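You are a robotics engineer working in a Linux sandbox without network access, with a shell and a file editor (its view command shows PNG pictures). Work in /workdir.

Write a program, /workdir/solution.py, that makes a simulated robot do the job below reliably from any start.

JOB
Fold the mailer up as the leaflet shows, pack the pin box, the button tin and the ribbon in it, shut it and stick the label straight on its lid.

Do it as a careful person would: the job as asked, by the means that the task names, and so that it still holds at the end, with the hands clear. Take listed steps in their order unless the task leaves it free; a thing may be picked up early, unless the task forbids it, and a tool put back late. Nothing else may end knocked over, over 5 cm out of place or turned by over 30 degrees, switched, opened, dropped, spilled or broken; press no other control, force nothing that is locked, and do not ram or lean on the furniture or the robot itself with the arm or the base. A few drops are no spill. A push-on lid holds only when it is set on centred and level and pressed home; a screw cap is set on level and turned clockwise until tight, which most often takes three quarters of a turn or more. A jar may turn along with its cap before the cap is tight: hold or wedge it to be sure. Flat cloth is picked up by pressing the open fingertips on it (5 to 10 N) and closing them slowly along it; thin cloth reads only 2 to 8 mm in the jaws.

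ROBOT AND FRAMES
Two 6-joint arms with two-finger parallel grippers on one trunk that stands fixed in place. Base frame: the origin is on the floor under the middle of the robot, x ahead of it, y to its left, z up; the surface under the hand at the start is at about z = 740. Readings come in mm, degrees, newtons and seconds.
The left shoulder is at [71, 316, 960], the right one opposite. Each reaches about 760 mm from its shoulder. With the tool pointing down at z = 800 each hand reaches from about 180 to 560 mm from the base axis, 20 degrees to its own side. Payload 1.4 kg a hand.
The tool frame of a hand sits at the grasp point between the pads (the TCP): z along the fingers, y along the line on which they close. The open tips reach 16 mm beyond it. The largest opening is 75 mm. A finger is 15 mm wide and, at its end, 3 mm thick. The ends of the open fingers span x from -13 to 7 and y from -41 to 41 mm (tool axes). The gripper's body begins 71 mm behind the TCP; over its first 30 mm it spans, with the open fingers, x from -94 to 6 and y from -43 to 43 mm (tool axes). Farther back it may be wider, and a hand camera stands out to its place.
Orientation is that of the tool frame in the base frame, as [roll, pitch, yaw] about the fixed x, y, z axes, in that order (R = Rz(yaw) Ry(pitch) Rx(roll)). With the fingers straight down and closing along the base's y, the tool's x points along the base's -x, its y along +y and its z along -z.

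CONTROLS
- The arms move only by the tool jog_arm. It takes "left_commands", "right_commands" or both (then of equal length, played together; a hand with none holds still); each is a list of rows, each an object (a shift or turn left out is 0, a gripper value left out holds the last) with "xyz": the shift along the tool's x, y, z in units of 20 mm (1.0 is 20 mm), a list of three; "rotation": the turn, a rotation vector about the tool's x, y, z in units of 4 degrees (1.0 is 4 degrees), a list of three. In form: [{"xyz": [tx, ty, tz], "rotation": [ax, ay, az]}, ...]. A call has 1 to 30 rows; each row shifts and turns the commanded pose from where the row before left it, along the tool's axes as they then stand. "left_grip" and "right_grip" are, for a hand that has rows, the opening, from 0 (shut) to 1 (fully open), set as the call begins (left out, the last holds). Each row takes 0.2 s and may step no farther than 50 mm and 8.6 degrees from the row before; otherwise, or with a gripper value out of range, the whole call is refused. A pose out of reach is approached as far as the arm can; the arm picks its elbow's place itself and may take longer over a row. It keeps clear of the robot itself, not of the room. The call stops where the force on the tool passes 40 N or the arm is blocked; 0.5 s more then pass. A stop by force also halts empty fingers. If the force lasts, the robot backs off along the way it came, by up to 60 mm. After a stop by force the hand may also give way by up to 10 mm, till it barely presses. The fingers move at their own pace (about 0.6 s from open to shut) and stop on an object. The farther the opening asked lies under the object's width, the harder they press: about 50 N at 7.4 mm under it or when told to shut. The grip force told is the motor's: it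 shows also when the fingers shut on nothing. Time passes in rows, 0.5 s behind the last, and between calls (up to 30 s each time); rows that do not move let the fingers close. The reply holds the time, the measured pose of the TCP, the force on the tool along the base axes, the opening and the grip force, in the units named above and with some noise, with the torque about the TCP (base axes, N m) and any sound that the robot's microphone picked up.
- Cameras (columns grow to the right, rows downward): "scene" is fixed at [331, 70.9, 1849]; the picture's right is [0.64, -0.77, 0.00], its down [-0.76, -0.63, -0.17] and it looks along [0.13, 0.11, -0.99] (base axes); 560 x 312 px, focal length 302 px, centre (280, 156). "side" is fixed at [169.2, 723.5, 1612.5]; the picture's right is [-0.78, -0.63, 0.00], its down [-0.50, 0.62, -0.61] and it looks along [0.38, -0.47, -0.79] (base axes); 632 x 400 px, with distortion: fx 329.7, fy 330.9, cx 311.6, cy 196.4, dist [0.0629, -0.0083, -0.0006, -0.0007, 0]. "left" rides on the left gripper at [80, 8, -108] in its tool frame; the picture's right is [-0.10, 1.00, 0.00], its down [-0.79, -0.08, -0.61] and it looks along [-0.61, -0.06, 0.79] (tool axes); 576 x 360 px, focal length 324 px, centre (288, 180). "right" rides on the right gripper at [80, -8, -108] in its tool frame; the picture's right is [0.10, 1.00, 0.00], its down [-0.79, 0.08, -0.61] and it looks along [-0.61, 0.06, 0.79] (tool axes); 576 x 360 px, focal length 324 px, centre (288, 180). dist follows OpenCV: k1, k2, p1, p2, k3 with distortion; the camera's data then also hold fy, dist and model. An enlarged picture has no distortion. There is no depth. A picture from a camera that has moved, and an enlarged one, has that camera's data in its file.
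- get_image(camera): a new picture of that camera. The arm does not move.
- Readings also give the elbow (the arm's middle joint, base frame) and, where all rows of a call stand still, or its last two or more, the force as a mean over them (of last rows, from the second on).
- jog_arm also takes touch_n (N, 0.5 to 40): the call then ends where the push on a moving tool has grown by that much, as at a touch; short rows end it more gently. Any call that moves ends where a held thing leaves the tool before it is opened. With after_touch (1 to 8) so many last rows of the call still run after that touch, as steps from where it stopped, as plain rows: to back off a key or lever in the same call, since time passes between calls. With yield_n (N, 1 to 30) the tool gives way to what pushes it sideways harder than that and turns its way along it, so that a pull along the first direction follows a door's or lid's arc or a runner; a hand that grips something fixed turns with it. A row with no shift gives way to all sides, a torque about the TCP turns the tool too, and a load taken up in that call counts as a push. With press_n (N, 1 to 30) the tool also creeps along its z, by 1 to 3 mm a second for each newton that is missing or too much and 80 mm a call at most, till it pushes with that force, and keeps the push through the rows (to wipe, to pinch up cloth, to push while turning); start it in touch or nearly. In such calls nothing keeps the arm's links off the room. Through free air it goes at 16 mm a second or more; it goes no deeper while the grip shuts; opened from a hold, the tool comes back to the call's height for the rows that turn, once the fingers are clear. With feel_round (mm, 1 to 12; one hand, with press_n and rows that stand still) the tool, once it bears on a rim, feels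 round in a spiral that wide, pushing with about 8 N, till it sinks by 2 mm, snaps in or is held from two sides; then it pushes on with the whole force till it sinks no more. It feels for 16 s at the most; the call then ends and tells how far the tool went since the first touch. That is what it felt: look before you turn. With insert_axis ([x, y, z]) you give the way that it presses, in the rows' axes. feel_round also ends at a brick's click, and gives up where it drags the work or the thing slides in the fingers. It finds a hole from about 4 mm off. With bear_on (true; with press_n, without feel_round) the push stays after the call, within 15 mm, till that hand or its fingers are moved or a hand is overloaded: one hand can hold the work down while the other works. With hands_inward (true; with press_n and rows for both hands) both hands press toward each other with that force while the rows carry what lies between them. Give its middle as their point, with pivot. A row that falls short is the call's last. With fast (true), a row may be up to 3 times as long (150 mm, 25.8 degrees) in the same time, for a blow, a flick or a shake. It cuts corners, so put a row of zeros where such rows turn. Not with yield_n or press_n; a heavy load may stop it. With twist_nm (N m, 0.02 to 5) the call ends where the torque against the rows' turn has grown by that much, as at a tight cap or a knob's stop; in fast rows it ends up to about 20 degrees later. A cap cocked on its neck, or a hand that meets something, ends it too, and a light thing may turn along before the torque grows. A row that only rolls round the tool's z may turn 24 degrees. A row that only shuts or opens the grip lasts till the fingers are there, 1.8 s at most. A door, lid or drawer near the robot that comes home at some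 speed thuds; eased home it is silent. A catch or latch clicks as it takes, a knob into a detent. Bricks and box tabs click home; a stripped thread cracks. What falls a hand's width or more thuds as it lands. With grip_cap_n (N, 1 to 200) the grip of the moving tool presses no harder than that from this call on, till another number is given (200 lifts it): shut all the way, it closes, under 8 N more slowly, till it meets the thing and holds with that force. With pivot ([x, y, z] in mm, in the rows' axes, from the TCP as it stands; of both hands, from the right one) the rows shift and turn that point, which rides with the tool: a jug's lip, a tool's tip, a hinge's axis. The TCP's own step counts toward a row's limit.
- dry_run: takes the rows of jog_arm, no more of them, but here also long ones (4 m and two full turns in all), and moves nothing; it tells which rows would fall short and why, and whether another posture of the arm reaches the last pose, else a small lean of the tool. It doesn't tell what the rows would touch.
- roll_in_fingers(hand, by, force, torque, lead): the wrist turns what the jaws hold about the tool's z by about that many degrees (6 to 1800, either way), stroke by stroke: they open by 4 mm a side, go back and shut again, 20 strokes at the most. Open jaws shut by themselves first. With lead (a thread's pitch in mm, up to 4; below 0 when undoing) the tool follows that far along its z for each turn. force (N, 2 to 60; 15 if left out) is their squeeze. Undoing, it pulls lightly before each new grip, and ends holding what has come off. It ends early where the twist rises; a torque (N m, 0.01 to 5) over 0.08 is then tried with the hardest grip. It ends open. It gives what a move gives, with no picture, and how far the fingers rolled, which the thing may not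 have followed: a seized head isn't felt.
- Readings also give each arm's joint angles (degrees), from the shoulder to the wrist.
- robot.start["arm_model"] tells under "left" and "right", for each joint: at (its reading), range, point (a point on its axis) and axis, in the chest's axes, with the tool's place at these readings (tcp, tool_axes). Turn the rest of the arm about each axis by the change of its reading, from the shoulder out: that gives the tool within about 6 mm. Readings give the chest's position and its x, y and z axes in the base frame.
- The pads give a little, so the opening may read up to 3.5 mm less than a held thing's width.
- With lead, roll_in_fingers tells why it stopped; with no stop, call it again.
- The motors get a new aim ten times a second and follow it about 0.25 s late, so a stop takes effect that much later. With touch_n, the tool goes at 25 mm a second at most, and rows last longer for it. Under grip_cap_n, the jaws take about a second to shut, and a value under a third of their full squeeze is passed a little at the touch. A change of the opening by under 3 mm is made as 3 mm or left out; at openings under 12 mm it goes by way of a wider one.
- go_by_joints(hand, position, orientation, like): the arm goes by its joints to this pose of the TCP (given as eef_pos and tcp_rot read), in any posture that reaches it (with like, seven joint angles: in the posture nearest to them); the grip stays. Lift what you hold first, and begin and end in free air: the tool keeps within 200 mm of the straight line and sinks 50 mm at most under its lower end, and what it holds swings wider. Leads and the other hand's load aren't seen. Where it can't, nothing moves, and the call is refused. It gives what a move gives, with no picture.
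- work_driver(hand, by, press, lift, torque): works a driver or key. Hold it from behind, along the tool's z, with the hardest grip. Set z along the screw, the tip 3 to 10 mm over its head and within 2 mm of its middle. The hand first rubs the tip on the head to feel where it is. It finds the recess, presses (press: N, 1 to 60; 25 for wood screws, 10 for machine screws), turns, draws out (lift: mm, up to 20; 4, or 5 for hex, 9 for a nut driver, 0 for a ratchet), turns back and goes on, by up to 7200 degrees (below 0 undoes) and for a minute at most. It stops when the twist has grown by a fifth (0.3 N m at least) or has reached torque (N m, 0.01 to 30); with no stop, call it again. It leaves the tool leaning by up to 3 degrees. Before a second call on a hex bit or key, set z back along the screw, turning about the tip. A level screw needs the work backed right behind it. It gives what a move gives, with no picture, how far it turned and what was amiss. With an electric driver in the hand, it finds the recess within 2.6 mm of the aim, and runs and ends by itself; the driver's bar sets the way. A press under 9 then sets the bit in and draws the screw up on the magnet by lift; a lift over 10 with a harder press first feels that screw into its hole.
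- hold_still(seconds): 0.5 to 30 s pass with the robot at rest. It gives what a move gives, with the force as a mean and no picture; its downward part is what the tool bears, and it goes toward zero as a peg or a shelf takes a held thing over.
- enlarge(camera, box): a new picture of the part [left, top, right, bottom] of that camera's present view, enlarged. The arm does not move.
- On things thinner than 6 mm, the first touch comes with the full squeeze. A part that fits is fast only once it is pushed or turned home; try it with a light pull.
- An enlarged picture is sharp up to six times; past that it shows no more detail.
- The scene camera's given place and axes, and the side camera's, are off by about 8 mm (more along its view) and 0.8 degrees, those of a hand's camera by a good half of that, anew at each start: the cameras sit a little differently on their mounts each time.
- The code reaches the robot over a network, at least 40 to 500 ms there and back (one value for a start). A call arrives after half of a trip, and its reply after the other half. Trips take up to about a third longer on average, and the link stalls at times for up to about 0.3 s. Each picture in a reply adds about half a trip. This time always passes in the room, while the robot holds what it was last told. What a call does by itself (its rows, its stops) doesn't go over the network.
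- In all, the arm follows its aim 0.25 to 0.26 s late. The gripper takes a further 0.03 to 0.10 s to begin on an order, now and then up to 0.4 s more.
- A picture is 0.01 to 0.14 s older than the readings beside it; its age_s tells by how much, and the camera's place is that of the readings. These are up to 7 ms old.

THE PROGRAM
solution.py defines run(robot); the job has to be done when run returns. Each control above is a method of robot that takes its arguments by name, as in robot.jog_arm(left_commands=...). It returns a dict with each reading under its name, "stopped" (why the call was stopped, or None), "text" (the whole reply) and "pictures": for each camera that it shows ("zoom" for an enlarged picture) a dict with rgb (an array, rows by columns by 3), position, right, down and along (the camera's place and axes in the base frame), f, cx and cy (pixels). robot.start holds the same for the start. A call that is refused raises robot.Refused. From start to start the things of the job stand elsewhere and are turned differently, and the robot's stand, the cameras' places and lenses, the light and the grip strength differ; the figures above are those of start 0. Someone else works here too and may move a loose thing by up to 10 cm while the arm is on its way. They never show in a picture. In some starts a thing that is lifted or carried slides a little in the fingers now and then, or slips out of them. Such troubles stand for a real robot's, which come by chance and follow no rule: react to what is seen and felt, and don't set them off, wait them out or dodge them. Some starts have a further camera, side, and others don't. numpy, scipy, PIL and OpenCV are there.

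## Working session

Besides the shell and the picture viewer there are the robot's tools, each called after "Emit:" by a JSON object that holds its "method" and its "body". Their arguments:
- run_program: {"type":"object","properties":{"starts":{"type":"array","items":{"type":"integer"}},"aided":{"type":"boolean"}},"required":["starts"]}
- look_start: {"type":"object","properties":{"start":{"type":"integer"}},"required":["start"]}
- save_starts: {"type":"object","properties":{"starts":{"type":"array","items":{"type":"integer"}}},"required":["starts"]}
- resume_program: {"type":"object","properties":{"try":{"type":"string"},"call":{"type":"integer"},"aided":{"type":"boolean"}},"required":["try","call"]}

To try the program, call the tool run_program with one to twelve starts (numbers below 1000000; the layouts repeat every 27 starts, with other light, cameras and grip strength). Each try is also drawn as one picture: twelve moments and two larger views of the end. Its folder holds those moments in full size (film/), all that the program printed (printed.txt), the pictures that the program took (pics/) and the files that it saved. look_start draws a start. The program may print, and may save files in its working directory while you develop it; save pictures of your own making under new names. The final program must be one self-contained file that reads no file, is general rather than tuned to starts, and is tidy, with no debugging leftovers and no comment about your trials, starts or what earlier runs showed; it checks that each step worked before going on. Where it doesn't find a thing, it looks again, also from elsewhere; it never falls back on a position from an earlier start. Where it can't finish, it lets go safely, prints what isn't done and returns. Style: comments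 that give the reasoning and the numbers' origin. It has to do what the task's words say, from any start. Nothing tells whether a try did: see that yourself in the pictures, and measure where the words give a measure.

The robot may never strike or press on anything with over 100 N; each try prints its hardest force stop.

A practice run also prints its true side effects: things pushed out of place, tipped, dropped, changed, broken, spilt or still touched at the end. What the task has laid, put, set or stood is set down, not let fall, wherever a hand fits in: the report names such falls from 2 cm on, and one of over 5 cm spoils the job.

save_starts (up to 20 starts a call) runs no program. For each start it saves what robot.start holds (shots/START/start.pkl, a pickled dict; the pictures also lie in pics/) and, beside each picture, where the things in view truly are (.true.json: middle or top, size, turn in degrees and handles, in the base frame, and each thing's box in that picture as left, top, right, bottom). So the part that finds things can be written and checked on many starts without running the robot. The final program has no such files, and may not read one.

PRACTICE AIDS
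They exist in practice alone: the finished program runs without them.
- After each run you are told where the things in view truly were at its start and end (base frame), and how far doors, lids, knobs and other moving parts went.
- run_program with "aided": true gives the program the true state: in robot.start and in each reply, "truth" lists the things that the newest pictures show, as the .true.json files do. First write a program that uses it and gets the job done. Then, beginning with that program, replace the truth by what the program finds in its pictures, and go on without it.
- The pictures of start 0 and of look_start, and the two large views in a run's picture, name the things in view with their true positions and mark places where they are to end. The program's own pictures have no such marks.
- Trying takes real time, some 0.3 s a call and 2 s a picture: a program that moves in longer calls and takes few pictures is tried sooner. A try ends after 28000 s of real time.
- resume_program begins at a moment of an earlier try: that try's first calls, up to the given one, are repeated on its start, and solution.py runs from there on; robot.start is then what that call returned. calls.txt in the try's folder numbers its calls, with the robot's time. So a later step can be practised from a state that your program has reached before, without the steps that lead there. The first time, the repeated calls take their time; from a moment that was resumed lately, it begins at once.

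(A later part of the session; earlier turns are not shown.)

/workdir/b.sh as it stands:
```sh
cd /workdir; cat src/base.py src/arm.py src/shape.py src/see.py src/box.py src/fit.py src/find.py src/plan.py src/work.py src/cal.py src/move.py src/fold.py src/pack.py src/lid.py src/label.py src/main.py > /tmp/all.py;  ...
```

```bash
cd /workdir && for d in runs/094_*; do awk -v r=${d#runs/094_start} '/^== /{s=$0; sub(/ call.*/,"",s); if (s!~/#0/ && s!~/fold up/) print r, s} /TROUBLE/{t=$0; sub(/ @.*/,"",t); print r, "   ", s, t}' $d/log.txt; done | grep -v "^309\|roll the right" | cut -c1-130 | uniq -c | head -60
```

```text
      1 319 == pack the pin box #1
      1 319     == pack the ribbon #0   TROUBLE the ribbon was moved
      1 319 == pack the ribbon #1
      1 319 == pack the ribbon #2
      1 344     == lift the right inner wall #0   TROUBLE the hands have no room for it
      3 344     == fold in the right front ear #0   TROUBLE the hands have no room for it
      4 344     == raise the right side #0   TROUBLE the hands have no room for it
      1 344     == raise the right side #0   TROUBLE an arm was stopped on its way
      1 344 == raise the right side #1
      1 348     == lift the right inner wall #0   TROUBLE the hands have no room for it
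      6 348     == fold in the right front ear #0   TROUBLE the hands have no room for it
      1 348     == raise the right side #0   TROUBLE an arm was stopped on its way
      1 348 == raise the right side #1
      1 348     == raise the right side #1   TROUBLE the hands have no room for it
      3 348     == raise the right side #0   TROUBLE the hands have no room for it
      1 348 == raise the right side #1
      1 405 == pack the pin box #1
      1 405     == pack the ribbon #0   TROUBLE the ribbon was moved
      1 406 == lift the left inner wall #1
      1 406 == pack the pin box #1
      1 406     == pack the pin box #1   TROUBLE the pin box was moved
      1 406 == pack the pin box #1
      1 408     == fold in the right back ear #0   TROUBLE the hands have no room for it
      1 408     == raise the right side #0   TROUBLE an arm was stopped on its way
      1 408 == raise the right side #1
      1 412 == roll the left inner wall over #1
      1 412 == roll the left inner wall over #2
      1 412     == pack the pin box #0   TROUBLE the pin box was moved
      1 412 == pack the pin box #1
      1 424 == pack the pin box #1
      1 430 == pack the pin box #1
```

```bash
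cd /workdir && cat exp.py && echo "STOP = None" > exp.py && sh b.sh && wc -l solution.py src/*.py
```

```text
STOP = 13
RESUME='094_start309/k11.pkl'
  2960 solution.py
   224 src/arm.py
   173 src/base.py
    65 src/box.py
   114 src/cal.py
   117 src/dev.py
    98 src/find.py
   139 src/fit.py
   386 src/fold.py
   145 src/label.py
   131 src/lid.py
    53 src/main.py
   229 src/move.py
   190 src/pack.py
    95 src/plan.py
   227 src/see.py
    68 src/shape.py
   505 src/work.py
  5919 total
```

```bash
cd /workdir && cp solution.py /tmp/sol_dry.py; SEED=3 SOL=/tmp/sol_dry.py nohup nice python3 dry.py 12 24 18 20 > /tmp/dry_all.txt 2>&1 & cd /workdir; cat src/base.py src/arm.py
```

```text
import contextlib
import copy
import functools
import itertools
import re

import numpy as np
import cv2
from scipy import ndimage
from scipy.optimize import least_squares
from scipy.spatial import cKDTree
from scipy.spatial.transform import Rotation as Rot

X, Y, Z = np.eye(3)


class Trouble(Exception):
    """A step that could not be done; the text says which."""


class NoRoom(Trouble):
    """No way to do a step was found, wherever the mailer might be put."""


class Moved(Trouble):
    """A thing is no longer where it was seen, and has not been touched."""


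# ---------------------------------------------------------------------------------------------- geometry

def vec(*a):
    return np.array(a, float)


def unit(a):
    a = np.asarray(a, float)
    return a / np.linalg.norm(a)


def sin(deg):
    return np.sin(np.radians(deg))


def cos(deg):
    return np.cos(np.radians(deg))


def way(deg):
    return vec(cos(deg), sin(deg), 0)


def heading(v):
    return np.degrees(np.arctan2(v[1], v[0]))


def wrap(deg, period=360):
    return (deg + period / 2) % period - period / 2


def turn(axis, deg):
    return cv2.Rodrigues(unit(axis) * np.radians(deg))[0]


def rotvec(R):
    return Rot.from_matrix(R).as_rotvec()


def pose(p, R=np.eye(3)):
    T = np.eye(4)
    T[:3, :3], T[:3, 3] = R, p
    return T


def nudge(x):
    """A small pose change from six numbers: mm and a rotation vector in degrees."""
    return pose(x[:3], cv2.Rodrigues(np.radians(x[3:6]))[0])


def inv(T):
    return pose(-T[:3, :3].T @ T[:3, 3], T[:3, :3].T)


def apply(T, pts):
    return np.asarray(pts, float) @ T[:3, :3].T + T[:3, 3]


def shifted(T, by):
    return pose(T[:3, 3] + by, T[:3, :3])


def about(point, axis, deg):
    R = turn(axis, deg)
    return pose(point - R @ np.asarray(point, float), R)


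def axes(z, x=None, y=None):
    """Tool axes with the fingers along z, and x or y as near as can be to the given one."""
    z = unit(z)
    x = np.cross(y, z) if x is None else np.asarray(x, float)
    x = unit(x - z * (z @ x))
    return np.column_stack([x, np.cross(z, x), z])


def between(A, B, t):
    R = A[:3, :3] @ cv2.Rodrigues(t * rotvec(A[:3, :3].T @ B[:3, :3]))[0]
    return pose(A[:3, 3] + t * (B[:3, 3] - A[:3, 3]), R)


def gap(A, B):
    return np.linalg.norm(A[:3, 3] - B[:3, 3]), np.degrees(np.linalg.norm(rotvec(A[:3, :3].T @ B[:3, :3])))


def cross(a, b):
    """np.cross for rows of three, without its overhead."""
    return a[..., [1, 2, 0]] * b[..., [2, 0, 1]] - a[..., [2, 0, 1]] * b[..., [1, 2, 0]]


class Chain:
    """The arm's six joints, from robot.start["arm_model"] (its third entry is a dummy)."""
    REAL = [0, 1, 3, 4, 5, 6]
    # Rough masses (kg) of upper arm, forearm, the two wrist links and the gripper of an arm this size.
    MASS = np.triu(np.tile([1.2, 1.0, 0.45, 0.35, 0.6], (6, 1)), -1)

    def __init__(self, model, chest):
        self.q0 = np.array(model['at'])[self.REAL]
        self.axis = np.array([unit(a) for a in np.array(model['axis'])[self.REAL]])
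        self.point = np.array(model['point'])[self.REAL] + chest
        self.lo, self.hi = np.array(model['range'])[self.REAL].T
        self.tool = pose(np.array(model['tcp']) + chest, Rot.from_matrix(np.array(model['tool_axes']).T).as_matrix())
        self.K = np.array([[[0, -a[2], a[1]], [a[2], 0, -a[0]], [-a[1], a[0], 0]] for a in self.axis])
        self.KK = self.K @ self.K

    def joints(self, q):
        """Tool pose, and each joint's axis and point, at these angles."""
        a = np.radians(q - self.q0)[:, None, None]
        Rs = np.eye(3) + np.sin(a) * self.K + (1 - np.cos(a)) * self.KK
        R, t, ax, pt = np.eye(3), np.zeros(3), [], []
        for Ri, w, p in zip(Rs, self.axis, self.point):
            ax.append(R @ w)
            pt.append(R @ p + t)
            R = R @ Ri
            t = pt[-1] - R @ p
        return pose(t, R) @ self.tool, np.array(ax), np.array(pt)

    def fk(self, q):
        return self.joints(q)[0]

    def weight(self, q):
        """Torque of the arm's own weight on each joint (N m)."""
        T, ax, pt = self.joints(q)
        middles = np.vstack([(pt[1:4] + pt[2:5]) / 2, pt[5], apply(T, [-44, 0, -90])])
        lever = self.MASS @ middles - self.MASS.sum(1)[:, None] * pt
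        return 9.81e-3 * (cross(lever, -Z) * ax).sum(1)

    def ik(self, T, q, lever=200):
        """Joint angles for T near q, and what is left of the error (mm; a turn counts at this lever)."""
        q, last = np.array(q, float), np.inf
        for i in range(40):
            F, ax, pt = self.joints(q)
            e = np.r_[T[:3, 3] - F[:3, 3], lever * cv2.Rodrigues(T[:3, :3] @ F[:3, :3].T)[0].ravel()]
            left = np.linalg.norm(e)
            if left < 0.05 or (i > 8 and left > 0.995 * last):
                break
            last = left
            J = np.vstack([cross(ax, F[:3, 3] - pt).T, lever * ax.T])
            damp = lever ** 2 / 400 * np.eye(6)
            dq = np.degrees(np.linalg.solve(J.T @ J + damp, J.T @ e))
            pinned = ((q <= self.lo) & (dq < 0)) | ((q >= self.hi) & (dq > 0))
            if pinned.any():
                J[:, pinned] = 0
                dq = np.degrees(np.linalg.solve(J.T @ J + damp, J.T @ e))
            q = np.clip(q + dq * min(1, 25 / (np.abs(dq).max() + 1e-9)), self.lo, self.hi)
        return q, left


# ---------------------------------------------------------------------------------------------- the arms

TIP = 16.0                                      # the fingertips lie this far beyond the TCP
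FLEX = vec(0, 0.05, 0.05, 0.75, 0.55, 0)        # degrees that each joint sags, unseen by its motor, per N m of weight
GIVE = vec(0.06, 0.06, 0.06, 0.42, 0.42, 0.42)  # the same per N m of push, from pressing a fingertip on the table
STICK = vec(0.28, 0.65, 0.45, 0.38, 0.40, 0.45)  # degrees by which friction lets each joint trail its aim
STIFF = vec(80, 80, 80, 10, 10, 10)             # N m per radian between a joint and its aim


class Arm:
    """One arm. Poses are those of the point between the fingertips, where it truly is (see calibrate)."""

    def __init__(self, name, start):
        self.name = name
        self.side = 1 if name == 'right' else -1
        self.chain = Chain(start['arm_model'][name], np.array(start['chest position']))
        self.offset = np.zeros(6)               # error of each motor's zero, degrees
        self.base = np.eye(4)                   # error of the place where it is bolted on
        self.read(start)
        self.mount = inv(self.reading) @ Picture(start['pictures'][name]).T
        self.grip = 1.0
        self.load = 0                           # how far beyond the fingertips the middle of a carried thing lies
        self.contact = np.zeros(3)              # where the hand pushes, from between the fingertips in tool axes
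        self.resync()

    def read(self, reply):
        n = self.name
        self.reading = pose(reply[n + '_eef_pos'], Rot.from_euler('xyz', reply[n + '_tcp_rot'], degrees=True).as_matrix())
        self.q = self.chain.ik(self.reading, np.array(reply[n + '_joint angles'])[Chain.REAL])[0]
        self.force = np.array(reply.get(n + '_mean force', reply[n + '_force']))
        self.width = reply[n + '_width']

    def resync(self):
        """The robot takes its present pose as its aim at the start and after a stop."""
        self.sent, self.aim_q, self.lead = self.reading.copy(), self.q.copy(), np.zeros(6)
        self.wanted = self.q.copy()
        self.push = np.zeros(3)                 # force that the fingertips are to put on what they touch, N

    def corrected(self, errors):
        """Offset, mount and base with these errors, six for each."""
        shoulder = pose(self.chain.point[0])
        return errors[:6], self.mount @ nudge(errors[6:12]), shoulder @ nudge(errors[12:]) @ inv(shoulder)

    def bend(self, q):
        return self.offset + FLEX * self.chain.weight(q)

    def tool(self, q):
        return self.base @ self.chain.fk(q + self.bend(q))

    def tips(self, q):
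        return self.tool(q) @ pose(TIP * Z)

    @property
    def torque(self):
        """What the joints put on the things touched, from how far they trail their aims (N m)."""
        return STIFF * np.radians(self.wanted - self.q)

    @property
    def felt(self):
        """The force that the fingertip puts on what it touches. The joints with the least friction count most."""
        T, ax, pt = self.chain.joints(self.q)
        doubt = STIFF * np.radians(STICK)
        return np.linalg.lstsq(cross(ax, apply(T, TIP * Z + self.contact) - pt) / 1000 / doubt[:, None], self.torque / doubt, rcond=None)[0]

    @property
    def now(self):
        return self.tips(self.q - GIVE * self.torque)

    @property
    def aim(self):
        return self.tips(self.aim_q)

    def follow(self, T, q, lever=200):
        """Motor angles near q that put the fingertips at T, and the error left."""
        true, left = self.chain.ik(inv(self.base) @ T @ pose(-TIP * Z), q + self.bend(q), lever)
        return true - self.bend(true - self.offset), left

    def solve(self, T):
        """As follow, but from any posture; joints at their very ends count as error."""
        best = None
        for seed in [self.aim_q] + [vec(self.aim_q[0], 30, 85, 35, 90, roll) for roll in (0, 85, -85)]:
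            q, left = self.follow(T, seed)
            left += max(0, 1.5 - self.room(q))
            if best is None or left < best[1]:
                best = q, left
            if left < 0.5:
                break
        return best

    def watching(self, target, place):
        """Motor angles that bring the camera near place and show it the target clear of the fingers, 15 degrees off its axis."""
        def misses(q):
            camera = self.tool(q) @ self.mount
            return np.r_[camera[:3, 3] - place, 2000 * (unit(apply(inv(camera), target)) - vec(0, -sin(15), cos(15))), 0.05 * q]
        return least_squares(misses, vec(-30, 0, 95, 70, 55, -70), bounds=(self.chain.lo + 6, self.chain.hi - 6), max_nfev=25).x

    def room(self, q):
        return np.min(np.r_[q - self.chain.lo, self.chain.hi - q])

    def slack(self, q):
        """About how many mm the hand can go on before a joint ends or the elbow is straight, which it is at 15 degrees."""
        return min(2 * self.room(q) - 3, 0.021 * (q[2] - 15) ** 2 - 4)

    def row(self, q, fast=False):
        """The jog row toward q. Each joint is aimed ahead by its friction, in the way that it last moved."""
        if len(q) > 6:
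            q, self.push = q[:6], q[6:]
        self.lead = np.clip(self.lead + 6 * (q - self.aim_q), -STICK, STICK)
        self.aim_q = q
        return self.send(fast)

    def strained(self, q, push, contact):
        """The angles to aim the soft joints at, so that they stand at q and push with that force."""
        T, ax, pt = self.chain.joints(q)
        return q + cross(ax, apply(T, TIP * Z + contact) - pt) @ push / 1000 * (np.degrees(1 / STIFF) + GIVE)

    def force_for(self, shift):
        """By how much the push has to grow to shift a free fingertip that far."""
        T, ax, pt = self.chain.joints(self.q)
        J = cross(ax, apply(T, TIP * Z + self.contact) - pt)
        return np.linalg.solve(J.T / STIFF @ J / 1000, shift)

    def send(self, fast=False):
        self.wanted = self.strained(self.aim_q, self.push, self.contact)
        T = self.chain.fk(np.clip(self.wanted + self.lead, self.chain.lo + 0.3, self.chain.hi - 0.3))
        d, a = gap(self.sent, T)
        T = between(self.sent, T, min(1, (3 if fast else 1) / max(d / 49.5, a / 8.5, 0.1)))
        D, self.sent = inv(self.sent) @ T, T
        return {'xyz': (D[:3, 3] / 20).tolist(), 'rotation': (np.degrees(rotvec(D[:3, :3])) / 4).tolist()}


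class Body:
    """Both arms and the cameras."""

    def __init__(self, robot):
        self.robot = robot
        self.left, self.right = Arm('left', robot.start), Arm('right', robot.start)
        self.arms = (self.left, self.right)
        self.overhead = Picture(robot.start['pictures']['scene']).T
        self.heard = ''

    def other(self, arm):
        return self.left if arm is self.right else self.right

    def take(self, reply):
        for arm in self.arms:
            arm.read(reply)
        self.heard += ''.join(line for line in reply['text'].splitlines() if line.startswith('heard'))
        return reply

    def play(self, paths, **options):
        """Run the paths {arm: motor angles} together.

        Card that springs out of the jaws stops a call, and so may the jolt when it gives under a push; then go on."""
        n, first, jolts = max(map(len, paths.values())), 0, 0
        while first < n:
            args, last = dict(options), min(n, first + 30)
            for arm, path in paths.items():
                args[arm.name + '_commands'] = [arm.row(path[min(i, len(path) - 1)], options.get('fast')) for i in range(first, last)]
                args[arm.name + '_grip'] = arm.grip
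            reply = self.take(self.robot.jog_arm(**args))
            stop = re.search(r'row (\d+) \((\w+) hand\): the (held thing|force)', reply['text'])
            jolts += bool(stop) and stop[3] == 'force'
            if stop and (stop[3] != 'force' or jolts < 3 and np.linalg.norm(getattr(self, stop[2]).push) > 10):
                self.anchor(*self.arms)
                paths = {arm: paths.get(arm, [arm.aim_q]) for arm in self.arms}
                last, n = first + int(stop[1]) - 1, n + 2
            elif reply['stopped'] or 'out of reach' in reply['text']:
                self.anchor(*self.arms)
                for arm in self.arms:
                    arm.resync()
                raise Trouble('an arm was stopped on its way')
            first = last

    def anchor(self, *arms):
        """After a stop the robot aims at wherever it was just then. Rows are relative, so give it a known aim."""
        for arm in arms:
            arm.sent = arm.reading
            with contextlib.suppress(self.robot.Refused):       # as it is when the arms are very near each other
                self.take(self.robot.go_by_joints(hand=arm.name, position=arm.sent[:3, 3].tolist(), like=np.insert(arm.q, 2, 0).tolist(),
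                                                  orientation=Rot.from_matrix(arm.sent[:3, :3]).as_euler('xyz', degrees=True).tolist()))

    def wait(self, seconds=0.5):
        self.take(self.robot.hold_still(seconds=seconds))

    def settle(self, *arms, within=0.8):
        """In free air: work off what friction has left between the fingertips and their aim."""
        for _ in range(5):
            off = [arm for arm in arms if gap(arm.now, arm.aim)[0] > within]
            if not off:
                return
            for arm in off:
                miss = arm.aim_q - arm.q
                back = (miss * arm.lead < 0) & (np.abs(miss) > 0.07)
                arm.lead = np.clip(np.where(back, 0.8 * STICK * np.sign(miss), arm.lead + miss), -2.5, 2.5)
            self.take(self.robot.jog_arm(**{arm.name + '_commands': [arm.send(), {}] for arm in off}))

    def eye(self, camera):
        arm = getattr(self, camera, None)
        return arm.tool(arm.q) @ arm.mount if arm else self.overhead

    def look(self, camera, box=None):
        """A new picture, with the calibrated place of its camera."""
        arm = getattr(self, camera, None)
        if box is None:
            pic = Picture(self.robot.get_image(camera=camera)['pictures'][camera])
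        else:
            pic = Picture(self.robot.enlarge(camera=camera, box=[int(round(b)) for b in box])['pictures']['zoom'])
        if arm:
            pic.q = arm.q.copy()
        pic.T = self.eye(camera)
        pic.doubts = vec(2, 2, 2, 0.5, 0.5, 0.5) if arm else np.full(6, 1e-3)     # mm and degrees that the camera may be off
        return pic

    def close_up(self, camera, pts, margin=30):
        """An enlarged picture of these points and that many mm around them."""
        pic = Picture(self.robot.start['pictures'][camera])
        pic.T = self.eye(camera)
        px, pad = pic.pixels(pts), margin * pic.f / np.linalg.norm(pts.mean(0) - pic.T[:3, 3])
        half = pic.size * np.clip(((np.ptp(px, axis=0) / 2 + pad) / pic.size).max(), 1 / 12, 1 / 2)
        middle = np.clip((px.min(0) + px.max(0)) / 2, half, pic.size - half)
        return self.look(camera, np.r_[middle - half, middle + half])
```

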